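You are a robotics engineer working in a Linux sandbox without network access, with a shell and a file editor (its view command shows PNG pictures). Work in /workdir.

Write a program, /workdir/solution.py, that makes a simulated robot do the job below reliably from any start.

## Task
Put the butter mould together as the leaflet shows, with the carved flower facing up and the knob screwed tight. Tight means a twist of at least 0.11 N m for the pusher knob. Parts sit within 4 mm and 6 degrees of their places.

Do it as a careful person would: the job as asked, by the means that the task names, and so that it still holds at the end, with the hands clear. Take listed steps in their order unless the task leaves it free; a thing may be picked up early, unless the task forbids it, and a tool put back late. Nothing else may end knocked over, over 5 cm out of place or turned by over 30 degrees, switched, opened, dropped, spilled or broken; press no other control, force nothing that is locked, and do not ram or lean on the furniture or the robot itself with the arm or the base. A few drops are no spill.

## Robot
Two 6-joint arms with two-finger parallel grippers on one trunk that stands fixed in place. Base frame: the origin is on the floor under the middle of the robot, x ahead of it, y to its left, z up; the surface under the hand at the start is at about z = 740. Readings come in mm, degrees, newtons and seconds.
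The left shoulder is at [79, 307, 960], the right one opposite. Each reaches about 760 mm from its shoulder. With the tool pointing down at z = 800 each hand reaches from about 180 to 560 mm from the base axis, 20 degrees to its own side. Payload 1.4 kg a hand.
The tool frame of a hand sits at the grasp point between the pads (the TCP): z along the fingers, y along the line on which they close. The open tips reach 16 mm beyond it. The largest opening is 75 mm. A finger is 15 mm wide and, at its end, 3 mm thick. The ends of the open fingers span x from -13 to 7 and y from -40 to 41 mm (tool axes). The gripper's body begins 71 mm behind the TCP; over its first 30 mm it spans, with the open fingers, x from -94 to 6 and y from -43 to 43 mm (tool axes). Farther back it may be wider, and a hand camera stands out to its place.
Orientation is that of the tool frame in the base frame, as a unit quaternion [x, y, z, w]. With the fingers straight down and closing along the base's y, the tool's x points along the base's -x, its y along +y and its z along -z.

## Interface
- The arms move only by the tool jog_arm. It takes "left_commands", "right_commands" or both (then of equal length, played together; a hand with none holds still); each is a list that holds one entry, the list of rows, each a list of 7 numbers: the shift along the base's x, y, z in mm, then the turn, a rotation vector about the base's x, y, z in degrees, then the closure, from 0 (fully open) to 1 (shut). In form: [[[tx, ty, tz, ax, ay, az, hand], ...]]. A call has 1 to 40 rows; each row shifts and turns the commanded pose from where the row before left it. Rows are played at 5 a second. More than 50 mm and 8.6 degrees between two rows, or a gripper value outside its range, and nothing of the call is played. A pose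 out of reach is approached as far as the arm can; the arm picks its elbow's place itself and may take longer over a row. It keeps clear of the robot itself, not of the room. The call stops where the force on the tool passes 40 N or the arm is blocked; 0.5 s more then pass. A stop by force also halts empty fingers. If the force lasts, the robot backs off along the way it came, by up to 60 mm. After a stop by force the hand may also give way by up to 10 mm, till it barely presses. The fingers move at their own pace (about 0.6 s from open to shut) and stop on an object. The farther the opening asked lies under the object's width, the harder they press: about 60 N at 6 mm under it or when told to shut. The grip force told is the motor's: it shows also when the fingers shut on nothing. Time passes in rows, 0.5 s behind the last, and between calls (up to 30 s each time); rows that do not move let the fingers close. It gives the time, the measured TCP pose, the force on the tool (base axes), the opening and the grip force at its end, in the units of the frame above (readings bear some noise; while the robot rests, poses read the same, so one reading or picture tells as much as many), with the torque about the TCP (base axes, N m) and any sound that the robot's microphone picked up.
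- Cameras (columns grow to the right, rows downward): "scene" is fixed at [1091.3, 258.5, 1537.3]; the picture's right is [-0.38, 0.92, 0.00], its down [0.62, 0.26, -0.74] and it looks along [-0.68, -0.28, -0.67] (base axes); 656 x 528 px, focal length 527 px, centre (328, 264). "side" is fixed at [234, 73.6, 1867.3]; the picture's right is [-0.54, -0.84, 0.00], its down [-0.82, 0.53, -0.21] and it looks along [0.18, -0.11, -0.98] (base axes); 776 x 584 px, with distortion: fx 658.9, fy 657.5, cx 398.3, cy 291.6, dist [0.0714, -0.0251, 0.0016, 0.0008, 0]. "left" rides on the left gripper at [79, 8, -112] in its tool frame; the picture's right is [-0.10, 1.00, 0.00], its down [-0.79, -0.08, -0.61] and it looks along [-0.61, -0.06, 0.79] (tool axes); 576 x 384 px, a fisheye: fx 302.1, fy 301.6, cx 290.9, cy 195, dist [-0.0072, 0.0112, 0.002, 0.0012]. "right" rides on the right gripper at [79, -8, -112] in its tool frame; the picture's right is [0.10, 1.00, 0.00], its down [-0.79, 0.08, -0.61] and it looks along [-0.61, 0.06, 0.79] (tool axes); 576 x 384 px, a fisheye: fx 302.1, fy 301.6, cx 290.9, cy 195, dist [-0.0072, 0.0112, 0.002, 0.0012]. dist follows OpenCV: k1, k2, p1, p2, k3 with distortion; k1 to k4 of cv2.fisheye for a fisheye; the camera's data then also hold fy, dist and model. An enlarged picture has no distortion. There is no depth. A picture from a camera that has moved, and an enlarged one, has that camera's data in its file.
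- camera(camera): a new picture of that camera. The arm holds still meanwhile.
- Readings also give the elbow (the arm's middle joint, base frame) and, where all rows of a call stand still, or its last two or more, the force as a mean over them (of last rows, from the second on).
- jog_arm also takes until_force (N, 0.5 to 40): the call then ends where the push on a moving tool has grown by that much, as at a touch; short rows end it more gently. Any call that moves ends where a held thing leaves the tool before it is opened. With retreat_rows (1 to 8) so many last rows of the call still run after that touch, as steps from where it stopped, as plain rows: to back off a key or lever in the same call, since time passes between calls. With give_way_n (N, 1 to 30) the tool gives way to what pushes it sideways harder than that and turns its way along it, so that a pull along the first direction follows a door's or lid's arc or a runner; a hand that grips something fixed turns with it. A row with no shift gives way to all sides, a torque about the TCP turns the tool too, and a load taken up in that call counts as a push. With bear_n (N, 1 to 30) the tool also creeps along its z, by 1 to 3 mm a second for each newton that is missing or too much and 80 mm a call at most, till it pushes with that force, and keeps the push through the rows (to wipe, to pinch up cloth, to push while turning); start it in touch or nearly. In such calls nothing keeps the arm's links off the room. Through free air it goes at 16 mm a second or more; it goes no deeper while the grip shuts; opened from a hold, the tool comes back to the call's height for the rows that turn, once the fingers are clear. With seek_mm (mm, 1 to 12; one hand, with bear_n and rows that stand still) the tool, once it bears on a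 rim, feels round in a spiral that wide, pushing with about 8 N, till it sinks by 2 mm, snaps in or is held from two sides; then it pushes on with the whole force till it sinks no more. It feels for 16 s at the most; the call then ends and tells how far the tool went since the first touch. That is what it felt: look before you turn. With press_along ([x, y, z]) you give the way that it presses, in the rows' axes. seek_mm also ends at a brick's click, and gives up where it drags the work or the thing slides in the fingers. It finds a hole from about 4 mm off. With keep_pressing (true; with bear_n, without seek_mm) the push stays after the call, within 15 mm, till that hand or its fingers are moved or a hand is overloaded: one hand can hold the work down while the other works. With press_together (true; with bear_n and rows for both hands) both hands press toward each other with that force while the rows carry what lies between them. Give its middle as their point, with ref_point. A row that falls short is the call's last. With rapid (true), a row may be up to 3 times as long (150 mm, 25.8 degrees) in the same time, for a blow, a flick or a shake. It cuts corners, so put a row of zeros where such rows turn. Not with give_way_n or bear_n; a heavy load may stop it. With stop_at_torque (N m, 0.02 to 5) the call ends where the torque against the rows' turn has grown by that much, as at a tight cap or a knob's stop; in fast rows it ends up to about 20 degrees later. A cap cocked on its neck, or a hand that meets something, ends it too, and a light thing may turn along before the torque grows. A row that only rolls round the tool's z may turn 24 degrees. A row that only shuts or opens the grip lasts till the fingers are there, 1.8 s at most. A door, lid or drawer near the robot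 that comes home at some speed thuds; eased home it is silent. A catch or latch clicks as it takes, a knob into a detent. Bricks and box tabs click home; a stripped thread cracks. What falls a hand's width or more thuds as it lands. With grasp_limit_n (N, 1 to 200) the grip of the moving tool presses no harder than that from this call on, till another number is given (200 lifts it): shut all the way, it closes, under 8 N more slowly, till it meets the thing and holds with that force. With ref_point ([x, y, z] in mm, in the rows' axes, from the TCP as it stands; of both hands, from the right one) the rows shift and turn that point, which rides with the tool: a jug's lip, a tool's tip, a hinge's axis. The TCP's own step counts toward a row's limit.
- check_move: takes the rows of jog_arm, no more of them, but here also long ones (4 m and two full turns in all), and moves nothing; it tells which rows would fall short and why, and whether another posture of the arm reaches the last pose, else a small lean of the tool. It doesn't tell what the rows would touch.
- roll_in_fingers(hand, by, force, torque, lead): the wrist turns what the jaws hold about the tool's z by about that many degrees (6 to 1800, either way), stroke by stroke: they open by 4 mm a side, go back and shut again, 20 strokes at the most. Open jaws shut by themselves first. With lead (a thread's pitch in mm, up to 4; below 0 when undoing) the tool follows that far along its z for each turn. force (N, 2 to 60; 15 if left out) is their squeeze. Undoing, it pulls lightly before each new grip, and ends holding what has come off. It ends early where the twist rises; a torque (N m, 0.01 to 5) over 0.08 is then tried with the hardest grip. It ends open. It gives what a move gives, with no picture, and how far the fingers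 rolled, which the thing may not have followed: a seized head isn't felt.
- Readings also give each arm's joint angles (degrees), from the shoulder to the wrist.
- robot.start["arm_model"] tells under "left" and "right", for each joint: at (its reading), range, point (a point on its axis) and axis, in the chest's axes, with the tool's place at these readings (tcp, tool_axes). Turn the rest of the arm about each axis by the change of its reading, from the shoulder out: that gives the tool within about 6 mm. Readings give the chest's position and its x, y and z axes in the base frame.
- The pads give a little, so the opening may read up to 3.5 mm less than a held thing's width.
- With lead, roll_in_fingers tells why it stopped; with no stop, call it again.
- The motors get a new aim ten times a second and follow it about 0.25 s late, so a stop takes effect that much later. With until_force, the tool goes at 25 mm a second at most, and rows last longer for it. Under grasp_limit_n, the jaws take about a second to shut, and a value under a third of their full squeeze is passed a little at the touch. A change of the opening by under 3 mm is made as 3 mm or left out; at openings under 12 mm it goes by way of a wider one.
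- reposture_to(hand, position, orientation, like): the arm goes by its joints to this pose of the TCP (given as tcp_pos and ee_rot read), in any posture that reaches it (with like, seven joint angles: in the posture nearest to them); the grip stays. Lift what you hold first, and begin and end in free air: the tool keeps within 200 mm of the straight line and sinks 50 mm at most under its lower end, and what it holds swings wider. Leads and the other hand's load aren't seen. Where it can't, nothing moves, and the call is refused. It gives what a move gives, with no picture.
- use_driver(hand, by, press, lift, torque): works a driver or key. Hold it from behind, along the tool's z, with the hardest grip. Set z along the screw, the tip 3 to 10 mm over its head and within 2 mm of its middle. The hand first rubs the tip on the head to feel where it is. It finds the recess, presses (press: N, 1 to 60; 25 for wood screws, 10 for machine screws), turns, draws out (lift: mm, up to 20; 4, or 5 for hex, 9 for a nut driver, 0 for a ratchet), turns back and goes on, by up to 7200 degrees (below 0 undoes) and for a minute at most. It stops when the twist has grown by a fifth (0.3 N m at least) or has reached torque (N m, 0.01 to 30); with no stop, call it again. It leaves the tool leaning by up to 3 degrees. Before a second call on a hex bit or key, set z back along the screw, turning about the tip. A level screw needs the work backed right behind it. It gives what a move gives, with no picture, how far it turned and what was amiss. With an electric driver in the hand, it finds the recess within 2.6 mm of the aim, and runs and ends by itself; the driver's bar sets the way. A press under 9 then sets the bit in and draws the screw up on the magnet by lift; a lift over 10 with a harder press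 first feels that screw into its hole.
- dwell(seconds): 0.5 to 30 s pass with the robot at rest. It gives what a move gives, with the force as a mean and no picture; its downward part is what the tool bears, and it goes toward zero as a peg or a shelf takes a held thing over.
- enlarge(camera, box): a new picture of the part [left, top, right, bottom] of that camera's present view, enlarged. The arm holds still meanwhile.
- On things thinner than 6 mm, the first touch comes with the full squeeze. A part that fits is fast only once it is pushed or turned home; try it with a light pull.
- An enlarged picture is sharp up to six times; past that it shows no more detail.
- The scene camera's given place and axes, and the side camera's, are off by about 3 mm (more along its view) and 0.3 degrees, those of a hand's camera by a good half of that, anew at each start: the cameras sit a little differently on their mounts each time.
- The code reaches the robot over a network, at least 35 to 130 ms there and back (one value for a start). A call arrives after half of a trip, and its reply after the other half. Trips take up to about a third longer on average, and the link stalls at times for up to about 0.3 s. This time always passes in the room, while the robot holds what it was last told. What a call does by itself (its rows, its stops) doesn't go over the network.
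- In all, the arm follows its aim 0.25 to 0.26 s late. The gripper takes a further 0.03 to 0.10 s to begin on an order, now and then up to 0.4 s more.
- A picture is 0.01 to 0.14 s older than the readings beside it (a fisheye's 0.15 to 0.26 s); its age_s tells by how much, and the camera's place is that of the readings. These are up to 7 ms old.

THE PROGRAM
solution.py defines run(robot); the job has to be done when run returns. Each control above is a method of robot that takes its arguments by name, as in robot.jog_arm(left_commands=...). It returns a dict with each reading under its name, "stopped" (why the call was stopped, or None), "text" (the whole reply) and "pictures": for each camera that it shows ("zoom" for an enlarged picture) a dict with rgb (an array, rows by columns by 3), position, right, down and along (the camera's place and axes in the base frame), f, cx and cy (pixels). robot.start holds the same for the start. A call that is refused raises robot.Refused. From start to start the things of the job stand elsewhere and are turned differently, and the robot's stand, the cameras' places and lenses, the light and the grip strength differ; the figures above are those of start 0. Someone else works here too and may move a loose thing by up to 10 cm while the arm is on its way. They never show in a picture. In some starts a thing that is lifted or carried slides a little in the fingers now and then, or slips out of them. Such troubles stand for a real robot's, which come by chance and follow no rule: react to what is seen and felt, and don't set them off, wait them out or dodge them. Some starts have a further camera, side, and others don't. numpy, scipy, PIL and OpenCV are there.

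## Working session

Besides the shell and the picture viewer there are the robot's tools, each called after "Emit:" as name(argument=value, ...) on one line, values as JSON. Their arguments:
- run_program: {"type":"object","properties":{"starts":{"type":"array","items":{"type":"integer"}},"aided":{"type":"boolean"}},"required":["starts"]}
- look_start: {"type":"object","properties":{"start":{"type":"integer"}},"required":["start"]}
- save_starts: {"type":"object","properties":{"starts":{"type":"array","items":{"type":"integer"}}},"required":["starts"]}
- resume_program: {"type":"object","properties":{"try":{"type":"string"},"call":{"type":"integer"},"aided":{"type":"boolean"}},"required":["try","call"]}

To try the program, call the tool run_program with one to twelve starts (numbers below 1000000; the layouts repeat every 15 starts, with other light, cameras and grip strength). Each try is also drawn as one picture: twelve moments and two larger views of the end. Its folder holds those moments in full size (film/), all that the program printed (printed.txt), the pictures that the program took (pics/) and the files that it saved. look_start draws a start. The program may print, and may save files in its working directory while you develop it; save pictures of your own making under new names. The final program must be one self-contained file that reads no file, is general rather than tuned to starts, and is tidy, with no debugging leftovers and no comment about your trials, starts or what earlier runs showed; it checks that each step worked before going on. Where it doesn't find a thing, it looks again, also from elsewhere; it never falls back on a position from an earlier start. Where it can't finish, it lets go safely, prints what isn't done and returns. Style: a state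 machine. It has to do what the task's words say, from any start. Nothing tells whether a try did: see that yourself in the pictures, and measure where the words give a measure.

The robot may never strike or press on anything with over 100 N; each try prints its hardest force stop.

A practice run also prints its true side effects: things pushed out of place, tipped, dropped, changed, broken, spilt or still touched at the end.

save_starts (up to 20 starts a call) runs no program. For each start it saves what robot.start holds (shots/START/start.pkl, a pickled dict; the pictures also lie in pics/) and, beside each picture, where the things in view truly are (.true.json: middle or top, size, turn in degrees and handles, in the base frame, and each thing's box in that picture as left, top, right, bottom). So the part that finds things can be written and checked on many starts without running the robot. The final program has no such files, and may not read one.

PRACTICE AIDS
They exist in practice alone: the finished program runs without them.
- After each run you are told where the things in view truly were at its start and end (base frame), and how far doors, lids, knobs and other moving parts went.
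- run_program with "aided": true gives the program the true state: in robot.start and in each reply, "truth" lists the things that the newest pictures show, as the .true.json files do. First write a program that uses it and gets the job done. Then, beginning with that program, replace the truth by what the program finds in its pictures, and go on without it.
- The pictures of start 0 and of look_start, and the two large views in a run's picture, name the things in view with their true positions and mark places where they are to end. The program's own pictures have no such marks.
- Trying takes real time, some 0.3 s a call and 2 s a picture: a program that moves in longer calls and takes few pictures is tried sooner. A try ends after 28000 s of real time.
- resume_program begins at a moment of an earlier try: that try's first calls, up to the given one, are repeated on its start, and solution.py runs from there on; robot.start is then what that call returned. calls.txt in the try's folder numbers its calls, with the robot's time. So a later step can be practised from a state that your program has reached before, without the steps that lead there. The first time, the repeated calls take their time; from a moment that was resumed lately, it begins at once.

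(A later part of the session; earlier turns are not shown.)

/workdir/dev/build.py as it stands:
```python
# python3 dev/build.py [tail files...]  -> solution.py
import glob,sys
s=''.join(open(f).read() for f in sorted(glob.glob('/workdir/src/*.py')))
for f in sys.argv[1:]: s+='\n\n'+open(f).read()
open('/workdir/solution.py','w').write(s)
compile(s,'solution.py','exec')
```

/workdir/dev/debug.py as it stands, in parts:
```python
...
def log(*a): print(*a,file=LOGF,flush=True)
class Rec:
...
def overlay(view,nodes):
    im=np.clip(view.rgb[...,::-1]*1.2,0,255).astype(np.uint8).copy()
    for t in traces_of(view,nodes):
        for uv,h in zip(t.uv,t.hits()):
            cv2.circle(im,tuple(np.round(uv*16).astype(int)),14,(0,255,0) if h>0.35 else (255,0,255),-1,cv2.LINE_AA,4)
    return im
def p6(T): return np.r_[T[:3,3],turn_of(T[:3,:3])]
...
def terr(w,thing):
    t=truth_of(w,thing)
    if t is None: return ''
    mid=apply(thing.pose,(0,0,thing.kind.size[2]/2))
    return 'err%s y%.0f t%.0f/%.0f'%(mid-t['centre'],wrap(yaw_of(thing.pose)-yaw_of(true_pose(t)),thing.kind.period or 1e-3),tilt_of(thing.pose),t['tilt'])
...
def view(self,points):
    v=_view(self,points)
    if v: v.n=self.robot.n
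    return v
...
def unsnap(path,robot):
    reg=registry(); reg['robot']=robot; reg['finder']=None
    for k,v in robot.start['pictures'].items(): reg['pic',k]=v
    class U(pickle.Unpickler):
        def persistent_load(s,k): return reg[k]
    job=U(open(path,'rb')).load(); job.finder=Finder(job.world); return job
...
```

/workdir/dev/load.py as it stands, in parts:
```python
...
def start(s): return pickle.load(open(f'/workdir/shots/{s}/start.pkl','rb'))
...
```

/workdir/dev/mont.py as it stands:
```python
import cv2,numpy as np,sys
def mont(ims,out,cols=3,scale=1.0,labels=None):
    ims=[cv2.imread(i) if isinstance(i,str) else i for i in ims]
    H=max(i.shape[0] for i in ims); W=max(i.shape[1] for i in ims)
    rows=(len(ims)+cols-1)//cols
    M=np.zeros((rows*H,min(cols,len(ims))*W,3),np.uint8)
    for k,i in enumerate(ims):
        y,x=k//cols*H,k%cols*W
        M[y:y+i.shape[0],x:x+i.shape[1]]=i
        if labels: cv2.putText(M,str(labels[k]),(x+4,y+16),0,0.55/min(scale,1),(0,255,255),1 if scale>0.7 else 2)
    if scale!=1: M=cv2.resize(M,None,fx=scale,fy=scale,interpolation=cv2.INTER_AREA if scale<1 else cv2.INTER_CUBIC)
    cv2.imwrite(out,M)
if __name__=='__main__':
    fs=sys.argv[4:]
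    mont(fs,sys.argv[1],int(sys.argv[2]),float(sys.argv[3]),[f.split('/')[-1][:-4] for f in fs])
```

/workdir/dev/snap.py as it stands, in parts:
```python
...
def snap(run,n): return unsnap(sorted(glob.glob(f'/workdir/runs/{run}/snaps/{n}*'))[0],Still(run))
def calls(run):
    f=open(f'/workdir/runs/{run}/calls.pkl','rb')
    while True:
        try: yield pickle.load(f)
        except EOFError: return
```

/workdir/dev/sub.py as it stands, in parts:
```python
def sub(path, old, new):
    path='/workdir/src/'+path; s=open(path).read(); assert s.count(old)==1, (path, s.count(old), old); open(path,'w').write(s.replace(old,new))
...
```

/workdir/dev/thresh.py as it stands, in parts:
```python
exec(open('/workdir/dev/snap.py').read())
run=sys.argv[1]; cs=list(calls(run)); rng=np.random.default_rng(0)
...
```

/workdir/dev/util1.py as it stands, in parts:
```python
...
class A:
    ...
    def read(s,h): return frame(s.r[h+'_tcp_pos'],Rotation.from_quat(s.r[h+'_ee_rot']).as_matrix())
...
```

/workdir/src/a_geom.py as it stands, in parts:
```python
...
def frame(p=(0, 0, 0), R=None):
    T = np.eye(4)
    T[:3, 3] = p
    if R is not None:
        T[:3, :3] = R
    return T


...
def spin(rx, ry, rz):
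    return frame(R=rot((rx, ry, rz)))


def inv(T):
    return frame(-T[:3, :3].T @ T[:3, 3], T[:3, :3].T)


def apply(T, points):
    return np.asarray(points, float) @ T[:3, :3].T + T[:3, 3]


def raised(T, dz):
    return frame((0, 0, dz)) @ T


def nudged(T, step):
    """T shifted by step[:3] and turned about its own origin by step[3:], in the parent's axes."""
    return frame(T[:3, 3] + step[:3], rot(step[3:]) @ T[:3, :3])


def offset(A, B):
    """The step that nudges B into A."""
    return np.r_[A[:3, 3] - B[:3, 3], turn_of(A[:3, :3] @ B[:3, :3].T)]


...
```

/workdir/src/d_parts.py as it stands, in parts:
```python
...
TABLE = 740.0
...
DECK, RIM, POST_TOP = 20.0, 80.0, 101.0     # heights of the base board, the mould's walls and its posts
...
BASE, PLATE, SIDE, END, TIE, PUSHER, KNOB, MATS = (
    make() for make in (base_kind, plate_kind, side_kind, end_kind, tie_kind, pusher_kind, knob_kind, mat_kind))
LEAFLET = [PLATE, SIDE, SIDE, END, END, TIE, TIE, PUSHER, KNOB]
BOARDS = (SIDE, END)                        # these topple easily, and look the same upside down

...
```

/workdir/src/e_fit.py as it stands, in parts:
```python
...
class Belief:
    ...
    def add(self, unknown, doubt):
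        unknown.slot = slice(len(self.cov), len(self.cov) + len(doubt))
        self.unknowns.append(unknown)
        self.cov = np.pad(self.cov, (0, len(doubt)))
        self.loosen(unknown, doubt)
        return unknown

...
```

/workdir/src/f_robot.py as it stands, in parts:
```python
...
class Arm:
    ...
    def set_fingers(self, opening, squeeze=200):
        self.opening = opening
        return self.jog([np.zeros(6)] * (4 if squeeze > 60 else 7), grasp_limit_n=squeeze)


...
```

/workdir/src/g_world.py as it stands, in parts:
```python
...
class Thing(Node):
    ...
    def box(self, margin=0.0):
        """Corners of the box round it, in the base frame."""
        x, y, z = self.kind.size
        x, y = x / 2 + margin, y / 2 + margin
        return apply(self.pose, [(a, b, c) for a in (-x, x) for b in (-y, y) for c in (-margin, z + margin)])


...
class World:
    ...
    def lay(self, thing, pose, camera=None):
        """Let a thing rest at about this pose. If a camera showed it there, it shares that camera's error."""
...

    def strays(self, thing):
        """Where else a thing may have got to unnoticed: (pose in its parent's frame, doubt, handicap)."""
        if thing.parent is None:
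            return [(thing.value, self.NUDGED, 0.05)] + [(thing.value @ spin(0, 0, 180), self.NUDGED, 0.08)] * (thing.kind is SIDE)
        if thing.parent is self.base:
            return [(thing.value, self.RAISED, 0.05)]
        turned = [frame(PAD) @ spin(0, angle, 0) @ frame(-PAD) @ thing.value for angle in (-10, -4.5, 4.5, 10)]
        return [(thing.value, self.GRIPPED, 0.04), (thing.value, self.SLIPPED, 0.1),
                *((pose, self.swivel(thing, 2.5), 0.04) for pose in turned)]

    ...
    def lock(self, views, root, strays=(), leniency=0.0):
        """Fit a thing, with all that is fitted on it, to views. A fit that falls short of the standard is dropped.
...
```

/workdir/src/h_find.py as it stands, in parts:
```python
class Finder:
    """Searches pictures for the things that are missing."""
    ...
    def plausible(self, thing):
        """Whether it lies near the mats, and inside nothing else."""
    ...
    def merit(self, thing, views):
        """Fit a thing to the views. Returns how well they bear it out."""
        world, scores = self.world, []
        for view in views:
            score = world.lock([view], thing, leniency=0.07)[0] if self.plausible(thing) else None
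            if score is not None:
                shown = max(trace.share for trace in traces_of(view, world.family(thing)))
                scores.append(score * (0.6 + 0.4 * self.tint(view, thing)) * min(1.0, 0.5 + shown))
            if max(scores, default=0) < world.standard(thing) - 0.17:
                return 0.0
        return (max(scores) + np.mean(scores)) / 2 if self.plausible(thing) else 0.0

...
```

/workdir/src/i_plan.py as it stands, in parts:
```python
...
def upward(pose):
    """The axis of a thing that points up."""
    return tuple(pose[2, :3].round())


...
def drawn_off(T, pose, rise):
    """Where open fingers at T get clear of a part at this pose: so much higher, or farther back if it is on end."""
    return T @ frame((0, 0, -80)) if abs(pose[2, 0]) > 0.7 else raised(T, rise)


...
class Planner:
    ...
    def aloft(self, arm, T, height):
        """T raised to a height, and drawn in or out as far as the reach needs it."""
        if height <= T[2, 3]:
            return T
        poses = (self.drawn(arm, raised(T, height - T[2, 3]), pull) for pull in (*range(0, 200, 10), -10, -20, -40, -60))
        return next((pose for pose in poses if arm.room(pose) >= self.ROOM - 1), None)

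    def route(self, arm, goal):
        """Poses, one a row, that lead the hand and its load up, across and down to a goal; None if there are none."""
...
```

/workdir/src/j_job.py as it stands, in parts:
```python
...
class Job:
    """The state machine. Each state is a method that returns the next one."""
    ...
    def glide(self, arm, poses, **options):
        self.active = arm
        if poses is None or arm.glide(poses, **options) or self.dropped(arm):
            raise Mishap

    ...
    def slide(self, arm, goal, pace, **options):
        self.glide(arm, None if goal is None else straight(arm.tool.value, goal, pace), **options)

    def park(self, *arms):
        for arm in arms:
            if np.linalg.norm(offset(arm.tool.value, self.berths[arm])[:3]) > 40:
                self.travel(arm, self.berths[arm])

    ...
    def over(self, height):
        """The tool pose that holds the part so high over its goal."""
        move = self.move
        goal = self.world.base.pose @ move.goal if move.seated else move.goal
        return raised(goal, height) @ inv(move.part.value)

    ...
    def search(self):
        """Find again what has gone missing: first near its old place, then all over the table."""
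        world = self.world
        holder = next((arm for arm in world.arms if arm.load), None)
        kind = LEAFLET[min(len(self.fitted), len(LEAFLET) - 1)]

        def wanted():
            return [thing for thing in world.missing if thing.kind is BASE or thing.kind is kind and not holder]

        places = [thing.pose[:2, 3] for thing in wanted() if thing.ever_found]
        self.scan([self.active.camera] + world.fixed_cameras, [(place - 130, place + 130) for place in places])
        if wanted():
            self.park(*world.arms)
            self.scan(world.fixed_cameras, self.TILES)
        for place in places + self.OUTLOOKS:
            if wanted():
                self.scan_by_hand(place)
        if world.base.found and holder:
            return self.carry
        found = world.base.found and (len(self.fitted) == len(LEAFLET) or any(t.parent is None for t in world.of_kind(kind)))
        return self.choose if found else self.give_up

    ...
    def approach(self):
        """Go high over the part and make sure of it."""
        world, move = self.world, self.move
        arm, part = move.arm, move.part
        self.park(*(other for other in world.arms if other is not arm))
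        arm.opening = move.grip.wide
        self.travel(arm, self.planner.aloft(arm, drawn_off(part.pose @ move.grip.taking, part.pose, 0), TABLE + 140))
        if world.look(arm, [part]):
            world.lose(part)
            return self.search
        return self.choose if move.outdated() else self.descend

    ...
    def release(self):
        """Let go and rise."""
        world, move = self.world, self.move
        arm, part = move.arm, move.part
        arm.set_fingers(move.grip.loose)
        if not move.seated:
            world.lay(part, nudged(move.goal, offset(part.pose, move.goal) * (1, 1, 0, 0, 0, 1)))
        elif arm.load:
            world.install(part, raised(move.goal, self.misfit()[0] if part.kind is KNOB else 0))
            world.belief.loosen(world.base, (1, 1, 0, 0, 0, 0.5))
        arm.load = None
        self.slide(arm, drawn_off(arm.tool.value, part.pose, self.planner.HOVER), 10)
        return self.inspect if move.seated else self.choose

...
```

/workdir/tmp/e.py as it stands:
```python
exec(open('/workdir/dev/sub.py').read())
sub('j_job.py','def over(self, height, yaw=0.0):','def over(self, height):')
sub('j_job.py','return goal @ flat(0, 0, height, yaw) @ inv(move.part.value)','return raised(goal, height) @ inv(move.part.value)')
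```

```bash
cd /workdir && cat > dev/exp9.py <<'E'
def run(robot):
    rec=Rec(robot); import glob
    path=glob.glob('/workdir/runs/022_start67/snaps/101_*')[0]; first=pickle.load(open('/workdir/runs/022_start67/calls.pkl','rb'))
    rec.start=first[2]; rec.n=101
    job=unsnap(path,rec); w=job.world; arm,part=job.move.arm,job.move.part
    def shot(tag):
        for c in [arm.camera]+w.fixed_cameras:
            v=c.view(part.box(40))
            if v: cv2.imwrite('%s_%s.jpg'%(tag,c.name),overlay(v,[part]))
        log(tag,p6(part.pose),[t for t in rec.last_truth if 'side' in t['name']])
    shot('a')
    arm.set_fingers(75); w.lay(part,nudged(job.move.goal,offset(part.pose,job.move.goal)*(1,1,0,0,0,1))); arm.load=None
    shot('b')
    job.slide(arm,arm.tool.value@frame((0,0,-25)),10); shot('c')
    job.slide(arm,arm.tool.value@frame((0,0,-55)),10); shot('d')
    job.park(arm); shot('e')
E
python3 dev/build.py dev/debug.py dev/exp9.py; sed -n '98,106p' runs/022_start67/calls.txt | cut -c1-150
```

```text
98 211.2 s jog_arm
99 211.3 s enlarge
100 211.4 s enlarge
101 215.1 s jog_arm
102 217.2 s jog_arm
103 220.0 s jog_arm
104 227.6 s jog_arm
105 232.3 s jog_arm
106 232.4 s enlarge
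```

Emit:
resume_program(try="022_start67", call=101, aided=true)

```text
start 67: the program ran to its end; ended at 228 s after 19 calls; force stops 0; side effects: none; picture: runs/023_start67/film.png
truly, at the start (base frame, mm): butter mould base middle [395.0, -190.0, 790.0], turned 118.0 degrees; carved flower plate middle [356.0, 9.0, 756.0], turned -139.0 degrees; grooved side board middle [485.0, 200.0, 779.0], turned 177.0 degrees; end board middle [426.0, -380.0, 779.0], turned -92.0 degrees; tie bar middle [634.0, -249.0, 747.0], turned 148.0 degrees; grooved side board middle [555.0, 152.0, 779.0], turned 2.0 degrees; end board middle [423.0, -450.0, 779.0], turned -92.0 degrees; tie bar middle [607.0, -425.0, 756.0], turned 0.0 degrees; butter pusher middle [407.0, -556.0, 785.0], turned 85.0 degrees; pusher knob middle [582.0, -562.0, 767.0], turned 120.0 degrees; mould fittings board middle [512.0, -484.0, 750.0], turned -92.0 degrees; yellow t-shirt middle [571.0, 418.0, 772.0], its own corners (two of the hem, then the upper outer ends) [[575.0, 339.0, 741.0], [567.0, 411.0, 741.0], [669.0, 467.0, 741.0], [494.0, 363.0, 741.0]], the middle of its top edge [593.0, 502.0, 745.0], 21% lying open; mould parts board middle [520.0, 115.0, 744.0], turned -90.0 degrees
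truly, at the end (base frame, mm): butter mould base middle [395.0, -190.0, 790.0], turned 118.0 degrees; carved flower plate middle [395.0, -190.0, 769.0], turned 118.0 degrees; grooved side board middle [268.0, -59.0, 788.0], turned -62.0 degrees; end board middle [426.0, -380.0, 779.0], turned -92.0 degrees; tie bar middle [634.0, -249.0, 747.0], turned 148.0 degrees; grooved side board middle [364.0, -208.0, 790.0], turned -62.0 degrees; end board middle [423.0, -450.0, 779.0], turned -92.0 degrees; tie bar middle [607.0, -425.0, 756.0], turned 0.0 degrees; butter pusher middle [407.0, -556.0, 785.0], turned 85.0 degrees; pusher knob middle [582.0, -562.0, 767.0], turned 120.0 degrees
```

```bash
cd /workdir && cut -c1-330 runs/023_start67/log.txt; cd runs/023_start67; python3 ../../dev/mont.py ../../tmp/m.png 5 0.45 a_right.jpg b_right.jpg c_right.jpg d_right.jpg e_right.jpg a_scene.jpg b_scene.jpg c_scene.jpg d_scene.jpg e_scene.jpg
```

```text
a [264.4  17.8 836.1  24.9 -87.1  22. ] [{'name': 'grooved side board', 'centre': [236.0, 2.0, 834.0], 'size': [188.0, 16.0, 60.0], 'yaw': -61.0, 'tilt': 90, 'foot_top_z': [740.0, 928.0]}, {'name': 'grooved side board', 'centre': [364.0, -208.0, 790.0], 'size': [188.0, 16.0, 60.0], 'yaw': -62.0, 'tilt': 0, 'foot_top_z': [760.0, 
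   #105 jog_arm r 4 rows [0. 0. 0. 0. 0. 0.] {'grasp_limit_n': 200} t 217.8 p [244.9, -8.0, 840.8] F [0.4, 0.3, -0.3] w 75.0 0.0  
b [264.7  17.7 834.   23.5 -87.8  23.5] [{'name': 'grooved side board', 'centre': [247.0, -19.0, 832.0], 'size': [188.0, 16.0, 60.0], 'yaw': -63.0, 'tilt': 90, 'foot_top_z': [740.0, 924.0]}, {'name': 'grooved side board', 'centre': [364.0, -208.0, 790.0], 'size': [188.0, 16.0, 60.0], 'yaw': -62.0, 'tilt': 0, 'foot_top_z': [760.0
   #109 jog_arm r 5 rows [  9.4 -14.3  20.2   0.2  -0.1  -0.1]  t 220.0 p [254.1, -24.6, 857.8] F [1.0, 0.9, -2.0] w 75.0 0.1  
c [264.7  17.7 834.   23.5 -87.8  23.5] [{'name': 'grooved side board', 'centre': [250.0, -24.0, 831.0], 'size': [188.0, 16.0, 60.0], 'yaw': -63.0, 'tilt': 90, 'foot_top_z': [740.0, 921.0]}, {'name': 'grooved side board', 'centre': [364.0, -208.0, 790.0], 'size': [188.0, 16.0, 60.0], 'yaw': -62.0, 'tilt': 0, 'foot_top_z': [760.0
   #113 jog_arm r 8 rows [ 19.2 -32.6  40.5   0.   -0.1  -0.1]  t 222.8 p [273.1, -55.8, 898.5] F [2.7, 1.2, -0.9] w 75.0 0.0  
d [264.7  17.7 834.   23.5 -87.8  23.5] [{'name': 'grooved side board', 'centre': [268.0, -59.0, 788.0], 'size': [188.0, 16.0, 60.0], 'yaw': -62.0, 'tilt': 90, 'foot_top_z': [740.0, 837.0]}, {'name': 'grooved side board', 'centre': [364.0, -208.0, 790.0], 'size': [188.0, 16.0, 60.0], 'yaw': -62.0, 'tilt': 0, 'foot_top_z': [760.0
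   #117 jog_arm r 19 rows [-136.  -473.7  101.5  -35.9  -18.2  -18.3]  t 227.9 p [138.7, -529.4, 1000.1] F [0.5, -1.0, -0.3] w 75.0 0.0  
e [264.7  17.7 834.   23.5 -87.8  23.5] [{'name': 'grooved side board', 'centre': [268.0, -59.0, 788.0], 'size': [188.0, 16.0, 60.0], 'yaw': -62.0, 'tilt': 90, 'foot_top_z': [740.0, 837.0]}, {'name': 'grooved side board', 'centre': [364.0, -208.0, 790.0], 'size': [188.0, 16.0, 60.0], 'yaw': -62.0, 'tilt': 0, 'foot_top_z': [760.0
```

View /workdir/tmp/m.png

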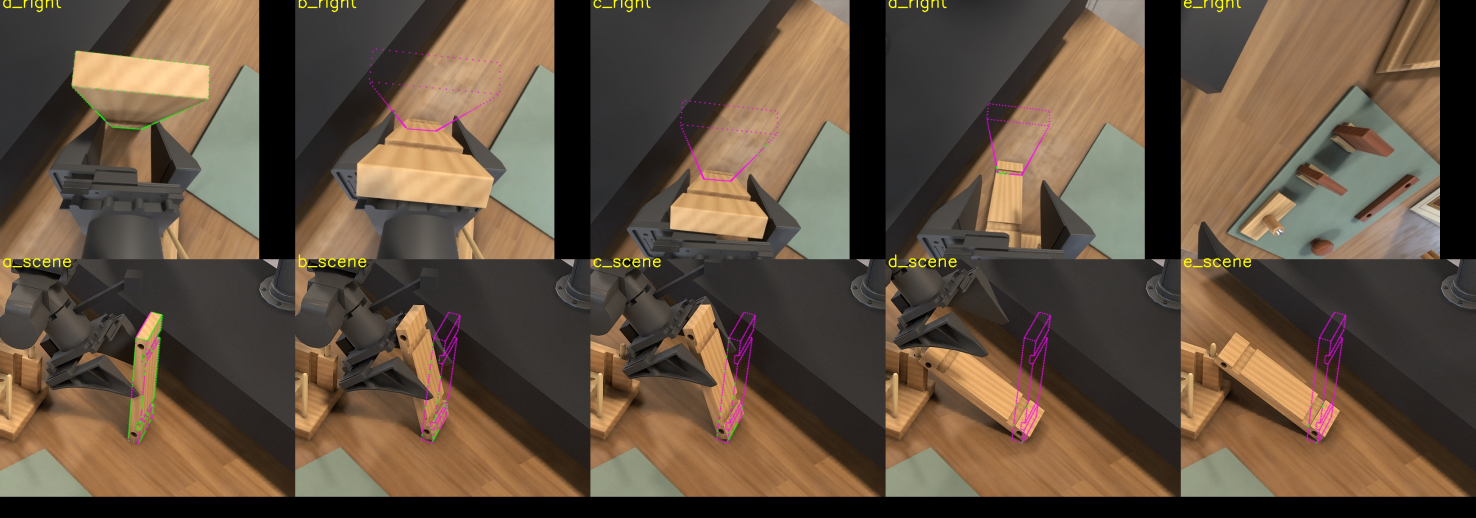

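```bash
cd /workdir && python3 - <<'E'
s=open('dev/exp9.py').read()
s=s.replace("    arm.set_fingers(75);","    arm.set_fingers(0,squeeze=1); shot('a2')\n    arm.set_fingers(75);").replace("    job.park(arm); shot('e')\n","")
open('dev/exp9.py','w').write(s)
E
python3 dev/build.py dev/debug.py dev/exp9.py
```

```text
(no output)
```

Emit:
resume_program(try="022_start67", call=101, aided=true)

```text
start 67: the program ran to its end; ended at 227 s after 19 calls; force stops 0; side effects: none; picture: runs/024_start67/film.png
truly, at the start (base frame, mm): butter mould base middle [395.0, -190.0, 790.0], turned 118.0 degrees; carved flower plate middle [356.0, 9.0, 756.0], turned -139.0 degrees; grooved side board middle [485.0, 200.0, 779.0], turned 177.0 degrees; end board middle [426.0, -380.0, 779.0], turned -92.0 degrees; tie bar middle [634.0, -249.0, 747.0], turned 148.0 degrees; grooved side board middle [555.0, 152.0, 779.0], turned 2.0 degrees; end board middle [423.0, -450.0, 779.0], turned -92.0 degrees; tie bar middle [607.0, -425.0, 756.0], turned 0.0 degrees; butter pusher middle [407.0, -556.0, 785.0], turned 85.0 degrees; pusher knob middle [582.0, -562.0, 767.0], turned 120.0 degrees; mould fittings board middle [512.0, -484.0, 750.0], turned -92.0 degrees; yellow t-shirt middle [571.0, 418.0, 772.0], its own corners (two of the hem, then the upper outer ends) [[575.0, 339.0, 741.0], [567.0, 411.0, 741.0], [669.0, 467.0, 741.0], [494.0, 363.0, 741.0]], the middle of its top edge [593.0, 502.0, 745.0], 21% lying open; mould parts board middle [520.0, 115.0, 744.0], turned -90.0 degrees
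truly, at the end (base frame, mm): butter mould base middle [395.0, -190.0, 790.0], turned 118.0 degrees; carved flower plate middle [395.0, -190.0, 769.0], turned 118.0 degrees; grooved side board middle [235.0, 4.0, 834.0], turned 120.0 degrees; end board middle [426.0, -380.0, 779.0], turned -92.0 degrees; tie bar middle [634.0, -249.0, 747.0], turned 148.0 degrees; grooved side board middle [364.0, -208.0, 790.0], turned -62.0 degrees; end board middle [423.0, -450.0, 779.0], turned -92.0 degrees; tie bar middle [607.0, -425.0, 756.0], turned 0.0 degrees; butter pusher middle [407.0, -556.0, 785.0], turned 85.0 degrees; pusher knob middle [582.0, -562.0, 767.0], turned 120.0 degrees; mould parts board middle [520.0, 115.0, 744.0], turned -90.0 degrees
```

```bash
cd /workdir && cut -c1-200 runs/024_start67/log.txt
```

```text
a [264.4  17.8 836.1  24.9 -87.1  22. ] [{'name': 'grooved side board', 'centre': [236.0, 2.0, 834.0], 'size': [188.0, 16.0, 60.0], 'yaw': -61.0, 'tilt': 90, 'foot_top_z': [740.0, 928.0]}, {'name': 'g
   #105 jog_arm r 7 rows [0. 0. 0. 0. 0. 0.] {'grasp_limit_n': 1} t 218.4 p [244.6, -7.0, 840.2] F [-3.6, -1.7, 0.3] w 59.8 5.8  
a2 [264.3  18.8 835.9  25.3 -87.1  21.8] [{'name': 'grooved side board', 'centre': [235.0, 3.0, 834.0], 'size': [188.0, 16.0, 60.0], 'yaw': -67.0, 'tilt': 90, 'foot_top_z': [740.0, 928.0]}, {'name': '
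   #109 jog_arm r 4 rows [0. 0. 0. 0. 0. 0.] {'grasp_limit_n': 200} t 221.2 p [244.7, -6.9, 840.5] F [-0.2, -0.3, -0.1] w 75.0 0.1  
b [264.4  18.9 834.   23.6 -87.7  23.6] [{'name': 'grooved side board', 'centre': [235.0, 4.0, 834.0], 'size': [188.0, 16.0, 60.0], 'yaw': 120.0, 'tilt': 90, 'foot_top_z': [740.0, 928.0]}, {'name': 'g
   #113 jog_arm r 5 rows [  9.5 -14.4  20.    0.2  -0.1  -0.1]  t 223.4 p [253.7, -22.8, 857.2] F [-0.3, 0.7, -2.1] w 75.0 0.0  
c [264.4  18.9 834.   23.6 -87.7  23.6] [{'name': 'grooved side board', 'centre': [235.0, 4.0, 834.0], 'size': [188.0, 16.0, 60.0], 'yaw': 120.0, 'tilt': 90, 'foot_top_z': [740.0, 928.0]}, {'name': 'g
   #117 jog_arm r 8 rows [ 19.1 -32.8  40.4   0.   -0.1  -0.1]  t 226.3 p [273.4, -56.1, 898.0] F [1.1, 0.8, -2.3] w 75.0 0.1  
d [264.4  18.9 834.   23.6 -87.7  23.6] [{'name': 'grooved side board', 'centre': [235.0, 4.0, 834.0], 'size': [188.0, 16.0, 60.0], 'yaw': 120.0, 'tilt': 90, 'foot_top_z': [740.0, 928.0]}, {'name': 'g
```

```bash
cd /workdir && cp -r src bak/src_022 && python3 - <<'E'
exec(open('/workdir/dev/sub.py').read())
sub('j_job.py','''        arm, part = move.arm, move.part
        arm.set_fingers(move.grip.loose)
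        if not move.seated:
            world.lay(''','''        arm, part = move.arm, move.part
        if not move.seated:
            arm.set_fingers(0, squeeze=1)
            world.lay(''')
sub('j_job.py','''        arm.load = None
        self.slide(arm, drawn_off(''','''        arm.set_fingers(move.grip.loose)
        arm.load = None
        self.slide(arm, drawn_off(''')
sub('j_job.py','"""Let go and rise."""','"""Let go and rise. A part that stands free is first allowed to settle in a light grip."""')
sub('g_world.py','''    def strays(self, thing):
        """Where else a thing may have got to unnoticed: (pose in its parent's frame, doubt, handicap)."""
        if thing.parent is None:
            return [(thing.value, self.NUDGED, 0.05)] + [(thing.value @ spin(0, 0, 180), self.NUDGED, 0.08)] * (thing.kind is SIDE)
''','''    def propped(self, thing):
        """The strays of a loose thing that leans on something, whichever way."""
        pose, strays = thing.value, []
        box = thing.box()
        middle = frame((*box.mean(0)[:2], box[:, 2].min()))
        for axis in (axis for axis in (*pose[:3, :3].T, *-pose[:3, :3].T) if abs(axis[2]) < 0.5):
            tipped = middle @ spin(*8 * axis) @ inv(middle)
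            strays.append((raised(tipped, middle[2, 3] - apply(tipped, box)[:, 2].min()) @ pose, self.LEANING, 0.1))
        return strays

    def strays(self, thing):
        """Where else a thing may have got to unnoticed: (pose in its parent's frame, doubt, handicap)."""
        if thing.parent is None:
            reversal = [(thing.value @ spin(0, 0, 180), self.NUDGED, 0.08)] * (thing.kind is SIDE)
            return [(thing.value, self.NUDGED, 0.05)] + reversal + self.propped(thing) * (thing is not self.base)
''')
sub('h_find.py','''            score = world.lock([view], thing, leniency=0.07)[0] if self.plausible(thing) else None
''','''            strays = world.propped(thing) if thing.ever_found and thing is not world.base else []
            score = world.lock([view], thing, strays, leniency=0.07)[0] if self.plausible(thing) else None
''')
E
cat dev/sub.py dev/load.py
cat > dev/restep.py <<'E'
# restep(run,'153_search'): run one state of a snapshot against the recorded replies
exec(open('/workdir/dev/snap.py').read())
class End(Exception): pass
class Tape:
    class Refused(Exception): pass
    def __init__(s,run,n,limit=99):
        s.it=calls(run); s.start=next(s.it)[2]; s.n=n; s.stop=n+limit
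        for _ in range(n): s.keep(next(s.it)[2])
    def keep(s,r):
        if 'truth' in r: s.last_truth=r['truth']
    def __getattr__(s,name):
        if name.startswith('__') or name=='last_truth': raise AttributeError
        def call(**kw):
            n,k,r=next(s.it); s.n+=1
            if n!=name or k.get('camera')!=kw.get('camera') or s.n>s.stop: raise End
            s.keep(r); return r
        return call
def restep(run,name,limit=99):
    path=sorted(glob.glob(f'/workdir/runs/{run}/snaps/{name}*'))[0]; b=os.path.basename(path)
    J=unsnap(path,Tape(run,int(b[:3]),limit)); t0=time.time()
    for t in J.world.stock: t.__dict__.setdefault('ever_found',False)
    try: nxt=getattr(J,b[4:-4])().__name__
    except End: nxt='(end of tape)'
    except Mishap: nxt='MISHAP'
    print(run,b,'->',nxt,'n',J.world.robot.n,'%.0fs'%(time.time()-t0))
    return J
def report(J,*kinds):
    for t in J.world.stock:
        if t.kind in kinds and t.parent is not J.world.base: print('   ',t.kind.name,t.found,p6(t.pose),terr(J.world,t) if t.found else '')
E
cat > /tmp/t.py <<'E'
exec(open('/workdir/dev/restep.py').read())
report(restep('022_start72','156_approach'),END)
report(restep('022_start69','047_search',3),SIDE)
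report(restep('022_start69','077_search',3),SIDE)
report(restep('022_start64','259_insert',0),END)
E
OMP_NUM_THREADS=1 python3 /tmp/t.py; grep -n -A8 'approach fitted=4 n=27' runs/022_start64/log.txt | cut -c1-160 | head -30; grep -n  '^== ' runs/022_start64/log.txt | sed -n '/n=259/,/n=295/p' | cut -c1-60 | head
```

```text
def sub(path, old, new):
    path='/workdir/src/'+path; s=open(path).read(); assert s.count(old)==1, (path, s.count(old), old); open(path,'w').write(s.replace(old,new))
def between(path, a, b, new):
    path='/workdir/src/'+path; s=open(path).read(); i=s.index(a); j=s.index(b,i) if b else len(s); open(path,'w').write(s[:i]+new+s[j:])
import glob,os,pickle,json,sys,numpy as np
np.set_printoptions(precision=2,suppress=True,linewidth=200)
for _f in sorted(glob.glob('/workdir/src/*.py')):
    exec(compile(open(_f).read(),_f,'exec'))
exec(open('/workdir/dev/mont.py').read().split("if __name__")[0])
def start(s): return pickle.load(open(f'/workdir/shots/{s}/start.pkl','rb'))
def truth(s):
    th={}
    for f in sorted(glob.glob(f'/workdir/shots/{s}/pics/*.true.json')):
        for t in json.load(open(f))['things']: th[(t['name'],tuple(t['centre']))]=t
    return list(th.values())
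022_start72 156_approach.pkl -> choose n 159 2s
    end board True [ 494.8 -302.1  752.2   88.7   14.3   13.9] err[ 1.1 -5.6 -2.6] y5 t90/90
    end board True [ 403.5 -371.6  748.3   10.9    0.9    3.4] err[ 0.2 -4.3 -1.2] y-1 t11/12
022_start69 047_search.pkl -> (end of tape) n 51 28s
    side board False [488.7  59.1 876.    4.6  32.3 161.7] 
    side board True [558.5  44.2 748.9  -0.   -0.  -90.9] err[-40.5  -1.8  21.9] y-1 t0/90
022_start69 077_search.pkl -> (end of tape) n 81 2s
    side board False [488.7  59.1 876.    4.6  32.3 161.7] 
    side board False [558.5  44.2 748.9  -0.   -0.  -90.9] 
022_start64 259_insert.pkl -> (end of tape) n 260 0s
    end board True [ 300.1 -179.4  823.1    0.3   -0.3   92.4] err[-9.9  0.4  0.1] y0 t0/179
    end board False [ 416.2 -388.3  748.8    0.1   -0.     3.2] 
429:== approach fitted=4 n=274 real=1219 ('end board', 'right', 'yaw180 tilt-10 sh-5 z59 skew0', 'seat', array([61.5,  0. , 90. ]))
430-   #275 jog_arm r 17 rows [ 104.7 -215.9   21.1    0.9    0.6  -88.9]  t 580.1 p [413.2, -402.2, 883.6] F [-3.8, 0.6, 0.5] w 30.0 0.0  
431-     @276 ri          end bo 0.57/0 d [-0.2  2.6  0.   0.1  0.1 -7. ] err[-7.6 -0.5  0.1] y-6 t0/12 0.3s
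432-     @277 ri+sc       end bo 0.46/0 d [0. 0. 0. 0. 0. 0.] err[-7.5 -3.   0.1] y1 t0/12 0.4s
433-     @278 ri+sc+si    end bo 0.52/1 d [0. 0. 0. 0. 0. 0.] err[-7.5 -3.   0.1] y1 t0/12 0.3s
434-== search fitted=4 n=278 real=1230 
435-  FOUND [('end b', np.float64(0.64), [415.0, -398.0, 749.0])] missing []
436-== choose fitted=4 n=281 real=1238 
437-== approach fitted=4 n=281 real=1239 ('end board', 'right', 'yaw180 tilt-10 sh-5 z59 skew0', 'seat', array([61.5,  0. , 90. ]))
399:== insert fitted=3 n=259 real=1152 
416:== release fitted=3 n=267 real=1196 
419:== inspect fitted=4 n=269 real=1204 
425:== choose fitted=4 n=271 real=1210 
426:== search fitted=4 n=271 real=1210 
428:== choose fitted=4 n=274 real=1218 
429:== approach fitted=4 n=274 real=1219 ('end board', 'righ
434:== search fitted=4 n=278 real=1230 
436:== choose fitted=4 n=281 real=1238 
437:== approach fitted=4 n=281 real=1239 ('end board', 'righ
```

```bash
cd /workdir && cat > /tmp/t.py <<'E'
exec(open('/workdir/dev/restep.py').read())
run='022_start69'
for n,(name,kw,r) in enumerate(calls(run)):
    if 76<n<110: print(n,name,kw.get('camera',''),end='; ')
print()
J=unsnap(glob.glob(f'runs/{run}/snaps/077_search*')[0],Tape(run,77))
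_a=Finder.attempt
def att(self,thing,lead,views,least):
    t0=time.time(); m=_a(self,thing,lead,views,least)
    if m>0.3: print('   try',thing.kind.name,p6(lead[0]),'%.2f'%m,least,'%.1fs'%(time.time()-t0))
    return m
Finder.attempt=att
J.world.robot.stop=200
try: J.search()
except End: print('end')
print(J.world.robot.n); report(J,SIDE)
E
OMP_NUM_THREADS=1 python3 /tmp/t.py; sed -n '/approach fitted=1 n=73/,$p' runs/022_start69/log.txt | cut -c1-150 | head -16
```

```text
77 enlarge side; 78 enlarge left; 79 enlarge scene; 80 enlarge side; 81 enlarge left; 82 enlarge scene; 83 enlarge side; 84 jog_arm ; 85 enlarge scene; 86 enlarge side; 87 enlarge scene; 88 enlarge side; 89 enlarge scene; 90 enlarge side; 91 jog_arm ; 92 enlarge left; 93 jog_arm ; 94 enlarge left; 95 jog_arm ; 96 jog_arm ; 97 enlarge right; 98 jog_arm ; 99 enlarge right; 100 jog_arm ; 101 jog_arm ; 102 enlarge left; 103 jog_arm ; 104 jog_arm ; 105 enlarge right; 106 jog_arm ; 107 jog_arm ; 108 enlarge left; 109 jog_arm ; 
   try side board [475.7   7.1 744.5   0.    0.   -9.7] 0.35 inf 1.4s
   try side board [481.6  16.7 752.5  12.4 121.1 121.1] 0.57 inf 1.2s
   try side board [481.6  16.7 752.5 -89.7   9.2  -9.2] 0.86 inf 1.1s
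   try side board [568.7  49.7 752.5  69.8  68.4  68.4] 0.57 inf 1.2s
   try side board [568.7  49.7 752.5 -68.7  70.1 -70.1] 0.85 inf 1.0s
   try side board [473.3   5.3 752.5  17.  118.5 118.5] 0.57 inf 1.1s
   try side board [473.3   5.3 752.5 -89.3  12.8 -12.8] 0.86 inf 0.9s
   try side board [437.3  17.3 752.5 -89.3  12.8 -12.8] 0.69 inf 1.0s
   try side board [472.5 -16.8 752.5  25.8 113.  113. ] 0.57 inf 1.0s
   try side board [472.5 -16.8 752.5 -88.3  20.2 -20.2] 0.84 inf 1.0s
   try side board [476.5   7.2 744.5   0.    0.   -9.7] 0.35 inf 1.3s
   try side board [500.5   4.2 744.5   0.    0.   -9.7] 0.35 inf 1.2s
   try side board [566.5  49.8 752.5  69.8  68.4  68.4] 0.57 inf 1.1s
   try side board [566.5  49.8 752.5 -68.7  70.1 -70.1] 0.85 inf 1.0s
   try side board [479.5  16.8 752.5  12.4 121.1 121.1] 0.57 inf 1.2s
   try side board [479.5  16.8 752.5 -89.7   9.2  -9.2] 0.87 inf 1.0s
   try side board [474.1   5.4 752.5  17.  118.5 118.5] 0.56 inf 1.1s
   try side board [474.1   5.4 752.5 -89.3  12.8 -12.8] 0.85 inf 0.9s
   try side board [435.1  17.4 752.5 -89.3  12.8 -12.8] 0.68 inf 1.1s
   try side board [479.5  16.8 752.5 -89.7   9.2  -9.2] 0.87 0.57 1.1s
   try side board [568.7  49.7 752.5 -68.7  70.1 -70.1] 0.91 0.57 0.9s
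83
    side board True [471.7   0.4 764.8 -88.4  10.  -17.8] err[-3.2 -1.  -0.4] y-180 t88/92
    side board True [565.1  44.1 757.  -69.3  69.2 -69.3] err[-3.9 -1.9  0. ] y-0 t90/90
== approach fitted=1 n=73 real=376 ('side board', 'left', 'yaw180 tilt-42 sh0 z47 skew0', 'seat', array([  0., -36.,   0.]))
   #74 jog_arm l 14 rows [253.6 -37.5 -63.  -42.8 -17.5 -46.2]  t 193.1 p [564.6, 48.3, 877.3] F [6.9, -1.5, 0.9] w 34.0 0.1  
     @75 le          side b 0.14/0 d [0. 0. 0. 0. 0. 0.] err[-40.5  -1.8  21.9] y-1 t0/90 0.5s
     @76 le+sc       side b 0.14/0 d [0. 0. 0. 0. 0. 0.] err[-40.5  -1.8  21.9] y-1 t0/90 0.9s
     @77 le+sc+si    side b 0.13/0 d [0. 0. 0. 0. 0. 0.] err[-40.5  -1.8  21.9] y-1 t0/90 0.7s
== search fitted=1 n=77 real=392 
  FOUND [('side ', np.float64(0.85), [565.0, 43.0, 757.0])] missing ['side board']
   #84 jog_arm l 27 rows [-430.5  494.2  121.9   15.7   45.6  157.6]  t 224.1 p [135.0, 541.3, 1001.1] F [0.1, -0.6, -0.7] w 34.0 0.1  
  FOUND [] missing ['side board']
   #91 jog_arm l 20 rows [ 287.5 -450.5  -34.     7.   -17.1 -100.9]  t 243.7 p [419.2, 91.6, 966.3] F [-3.2, 1.1, -1.1] w 34.0 0.1  
  FOUND [] missing ['side board']
   #93 jog_arm l 6 rows [ 69.3 -18.5   1.9   0.1   0.1   1.4]  t 247.1 p [491.8, 72.9, 968.2] F [-6.1, 3.3, -3.1] w 34.0 0.0  
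  FOUND [] missing ['side board']
   #95 jog_arm l 21 rows [-356.2  469.1   31.4   -5.6   16.6  100.1]  t 253.2 p [133.7, 542.7, 999.6] F [0.9, 2.8, 1.0] w 34.0 0.0  
   #96 jog_arm r 20 rows [313.  423.9 -23.6  -6.9  -9.3 117.2]  t 257.9 p [368.1, -136.6, 972.1] F [1.1, 0.7, 1.5] w 60.5 0.1  
  FOUND [] missing ['side board']
```

```bash
cd /workdir && python3 - <<'E'
exec(open('/workdir/dev/sub.py').read())
sub('i_plan.py','return tuple(pose[2, :3].round())','return tuple(np.trunc(pose[2, :3] / np.abs(pose[2, :3]).max()))')
sub('d_parts.py','BOARDS = (SIDE, END)                        # these topple easily, and look the same upside down','BOARDS = (SIDE, END, TIE)                   # these topple easily, and look the same upside down')
E
cat > dev/exp10.py <<'E'
# stage slips: now and then the fingers lose a part while it is on its way
STAGED=set(); _carry=Job.carry; RNG=[]
def carry(self):
    part,arm,move=self.move.part,self.move.arm,self.move
    if not RNG: RNG.append(np.random.default_rng(int(abs(self.world.robot.start['left_tcp_pos'][0])*100)))
    rng=RNG[0]
    if part not in STAGED:
        STAGED.add(part)
        if rng.random()<{PLATE:0.4,SIDE:0.3,END:0.4,TIE:0.6,PUSHER:0.7,KNOB:0.9}[part.kind]:
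            above=self.over(0); bottom=apply(above@part.value,part.kind.corners)[:,2].min()
            poses=self.planner.route(arm,self.planner.aloft(arm,above,above[2,3]+TABLE+POST_TOP+26-bottom))
            k=int(rng.integers(3,max(4,min(10,len(poses)-3)))); count=[0]; row=arm._row; wide=float(1-min(75,move.grip.width+5)/75)
            def _row(step):
                count[0]+=1; r=row(step)
                return r[:6]+[wide] if count[0]>k else r
            arm._row=_row; arm.glide(poses[:k+3]); del arm._row
            log('STAGED SLIP',part.kind.name,k,p6(poses[k-1]@part.value)); arm.set_fingers(0); raise Mishap
    return _carry(self)
Job.carry=carry
E
cat dev/dry.py | head -70; OMP_NUM_THREADS=1 timeout 500 python3 dev/dry.py t 300 4
```

```text
# dry run of the state machine on a kinematic stand-in with perfect eyes: python3 dev/dry.py MODE seed0 count [-v]
exec(open('/workdir/dev/mock.py').read())
import copy,traceback
V='-v' in sys.argv
class Dry:
    class Refused(Exception): pass
    def __init__(s,n,rng,mode):
        s.start=start(n); s.rng=rng; s.mode=mode; s.n=0; s.notes=[]; s.clock=0
        w=mock_world(n%15 if len(truth(n%15))>=len(truth(n)) else n); s.true=w
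        s.things=w.things; s.held={}; s.pose={a.name:a._reading(s.start) for a in w.arms}; s.width={a.name:75.0 for a in w.arms}; s.arms={a.name:a for a in w.arms}
        s.shove_at=rng.integers(3,60) if 'm' in mode else -1; s.worst=99
    def shove(s):
        job=s.job; m=job.move
        loose=[t for t in s.things if t.kind is not MATS and t.parent is None and t not in s.held.values() and (t.kind is not BASE or 'b' in s.mode)]
        t=min(loose,key=lambda t:np.linalg.norm(t.pose[:3,3]-m.part.pose[:3,3])) if m and s.rng.random()<0.8 else s.rng.choice(loose)
        if 'b' in s.mode: t=s.true.base
        for _ in range(50):
            a=s.rng.uniform(0,6.28); d=s.rng.uniform(40,100)
            T=s.true.bedded(t.kind,flat(*(t.pose[:2,3]+d*vec(np.cos(a),np.sin(a))),TABLE,yaw_of(t.pose)+s.rng.uniform(-25,25)))[0]
            others=[o for o in s.things+s.true.fixtures if o not in s.true.family(t) and o.kind is not MATS] if 0 else [o for o in s.things if o not in s.true.family(t) and o.kind is not MATS]+s.true.fixtures
            if gap(apply(T,t.kind.points),others,12)>10 and tilt_of(T)<1 and max(np.linalg.norm(T[:2,3]-a.linkage.foot[:2]) for a in s.arms.values())>0 and min(np.linalg.norm(T[:2,3]-a.linkage.foot[:2]) for a in s.arms.values())<max(560,min(np.linalg.norm(t.pose[:2,3]-a.linkage.foot[:2]) for a in s.arms.values())):
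                t.value=T; s.notes.append('shoved %s to %s'%(t.kind.name,np.r_[T[:2,3],yaw_of(T)].round())); return
    def jog_arm(s,**kw):
        s.n+=1; name='left' if 'left_commands' in kw else 'right'; arm=s.arms[name]; stopped=None; T=s.pose[name]; job=s.job
        if s.shove_at>=0 and s.n>=s.shove_at and len(kw[name+'_commands'][0])>14 and not s.held: s.shove_at=-1; s.shove()
        for row in kw[name+'_commands'][0]:
            assert np.linalg.norm(row[:3])<=50 and np.linalg.norm(row[3:6])<=8.6,row
            s.clock+=0.2; last=s.pose[name]
            T=nudged(T,np.array(row[:6]))
            if arm.linkage.inverse(T)[1]>-0.3: s.pose[name]=T
            else: s.notes.append('short@%s'%job.state)
            P=s.pose[name]; want=75*(1-row[6]); h=s.held.get(name)
            if h is None and want<s.width[name]:
                for t in s.things:
                    if t.kind in LEAFLET and gap(apply(P,[PAD,PAD+(0,0,6),(7,0,15),(-8,0,15)]),[t],3)<1 and (t.parent is None or t.kind is KNOB or job.move.part.kind is t.kind) and want<job.move.grip.width:
                        h=s.held[name]=t; s.hold=inv(P)@t.pose; s.was=t.parent; t.parent=None
                        if job.move.grip.askew and job.state=='grasp': s.hold=inv(job.move.grip.pose) if np.linalg.norm(offset(s.hold,inv(job.move.grip.taking))[3:])<20 else inv(job.move.grip.pose)@spin(0,0,180)
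                        s.gw=job.move.grip.width
            if h is not None:
                h.value=P@s.hold
                if want>s.gw:
                    del s.held[name]
                    if np.linalg.norm((h.pose[:3,3]-s.true.base.pose[:3,3])[:2])<100 and h.pose[2,3]>TABLE+15:
                        h.value=inv(s.true.base.pose)@h.pose; h.parent=s.true.base
                        h.value[2,3]=h.kind.seats[0][2,3]+(h.kind is KNOB)*max(0,7-1.25*s.__dict__.get('spun',0)/360)
                    else: s.true.lay(h,nudged(job.move.goal,offset(h.pose,job.move.goal)*(1,1,0,0,0,1)))
                    h=None
                elif 'stop_at_torque' in kw:
                    s.spun=s.__dict__.get('spun',0)-row[5]
                    if s.spun>5.6*360: stopped='torque'; break
                elif 'd' in s.mode and job.state=='carry' and s.rng.random()<(0.012 if 't' not in s.mode else 0.12*((h.kind in BOARDS) and h.kind not in s.__dict__.setdefault('fell',[]))):
                    del s.held[name]; T0=flat(*(h.pose[:2,3]+s.rng.normal(0,15,2)),TABLE,yaw_of(h.pose)+s.rng.normal(0,10))
                    if (h.kind in BOARDS) and 't' in s.mode: T0=T0@h.kind.lying(spin(s.rng.choice([-90,90]),0,0))
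                    T0=s.true.bedded(h.kind,T0)[0]
                    if gap(apply(T0,h.kind.points),[o for o in s.things if o is not h and o.kind is not MATS]+s.true.fixtures,5)>2:
                        h.value=T0; s.__dict__.setdefault('fell',[]).append(h.kind); s.notes.append('dropped %s at %s'%(h.kind.name,h.pose[:2,3].round())); h=None; stopped='left the tool'; s.width[name]=0; break
                    s.held[name]=h
            s.width[name]=s.gw if h is not None else want
            if job.state=='rake' and row is kw[name+'_commands'][0][0] and not job.__dict__.get('raked'):
                t=min((t for t in s.things if t.kind is job.move.part.kind),key=lambda t:np.linalg.norm(t.pose[:2,3]-P[:2,3])); t.value=s.true.bedded(t.kind,flat(*job.move.goal[:3,3],yaw_of(job.move.goal)))[0]; job.raked=1
            if job.state not in('rake',) and np.abs(row[:6]).max()>0:
                pts=apply(P,hand_points(s.width[name])); others=[o for o in s.things+s.true.fixtures if o is not h]
                g=gap(pts,others,3)
                if h is not None and job.state in('carry','search','put_down') : g=min(g,gap(apply(h.pose,h.kind.points),[o for o in others if getattr(o,'kind',0) is not MATS],3))
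                if g<0: s.notes.append('HIT%.0f@%s/%d:%s'%(g,job.state,len(job.fitted),[getattr(getattr(o,'kind',0),'name','fx') for o in others if gap(pts,[o],3)<0]))
        r={'stopped':stopped,'text':''}
        for a in s.pose:
            r.update({a+'_tcp_pos':s.pose[a][:3,3].tolist(),a+'_ee_rot':Rotation.from_matrix(s.pose[a][:3,:3]).as_quat().tolist(),a+'_width':s.width[a],a+'_force':[0,0,0]})
        return r
def set_pose(thing,T):
seed 300 start 20 layout 5 Done.
     43s put_down2
seed 301 start 21 layout 6 Done.
     26s put_down1 put_down2 put_down8
seed 302 start 22 layout 7 Done.
     22s 
seed 303 start 23 layout 8 Done.
     28s put_down1 put_down2
```

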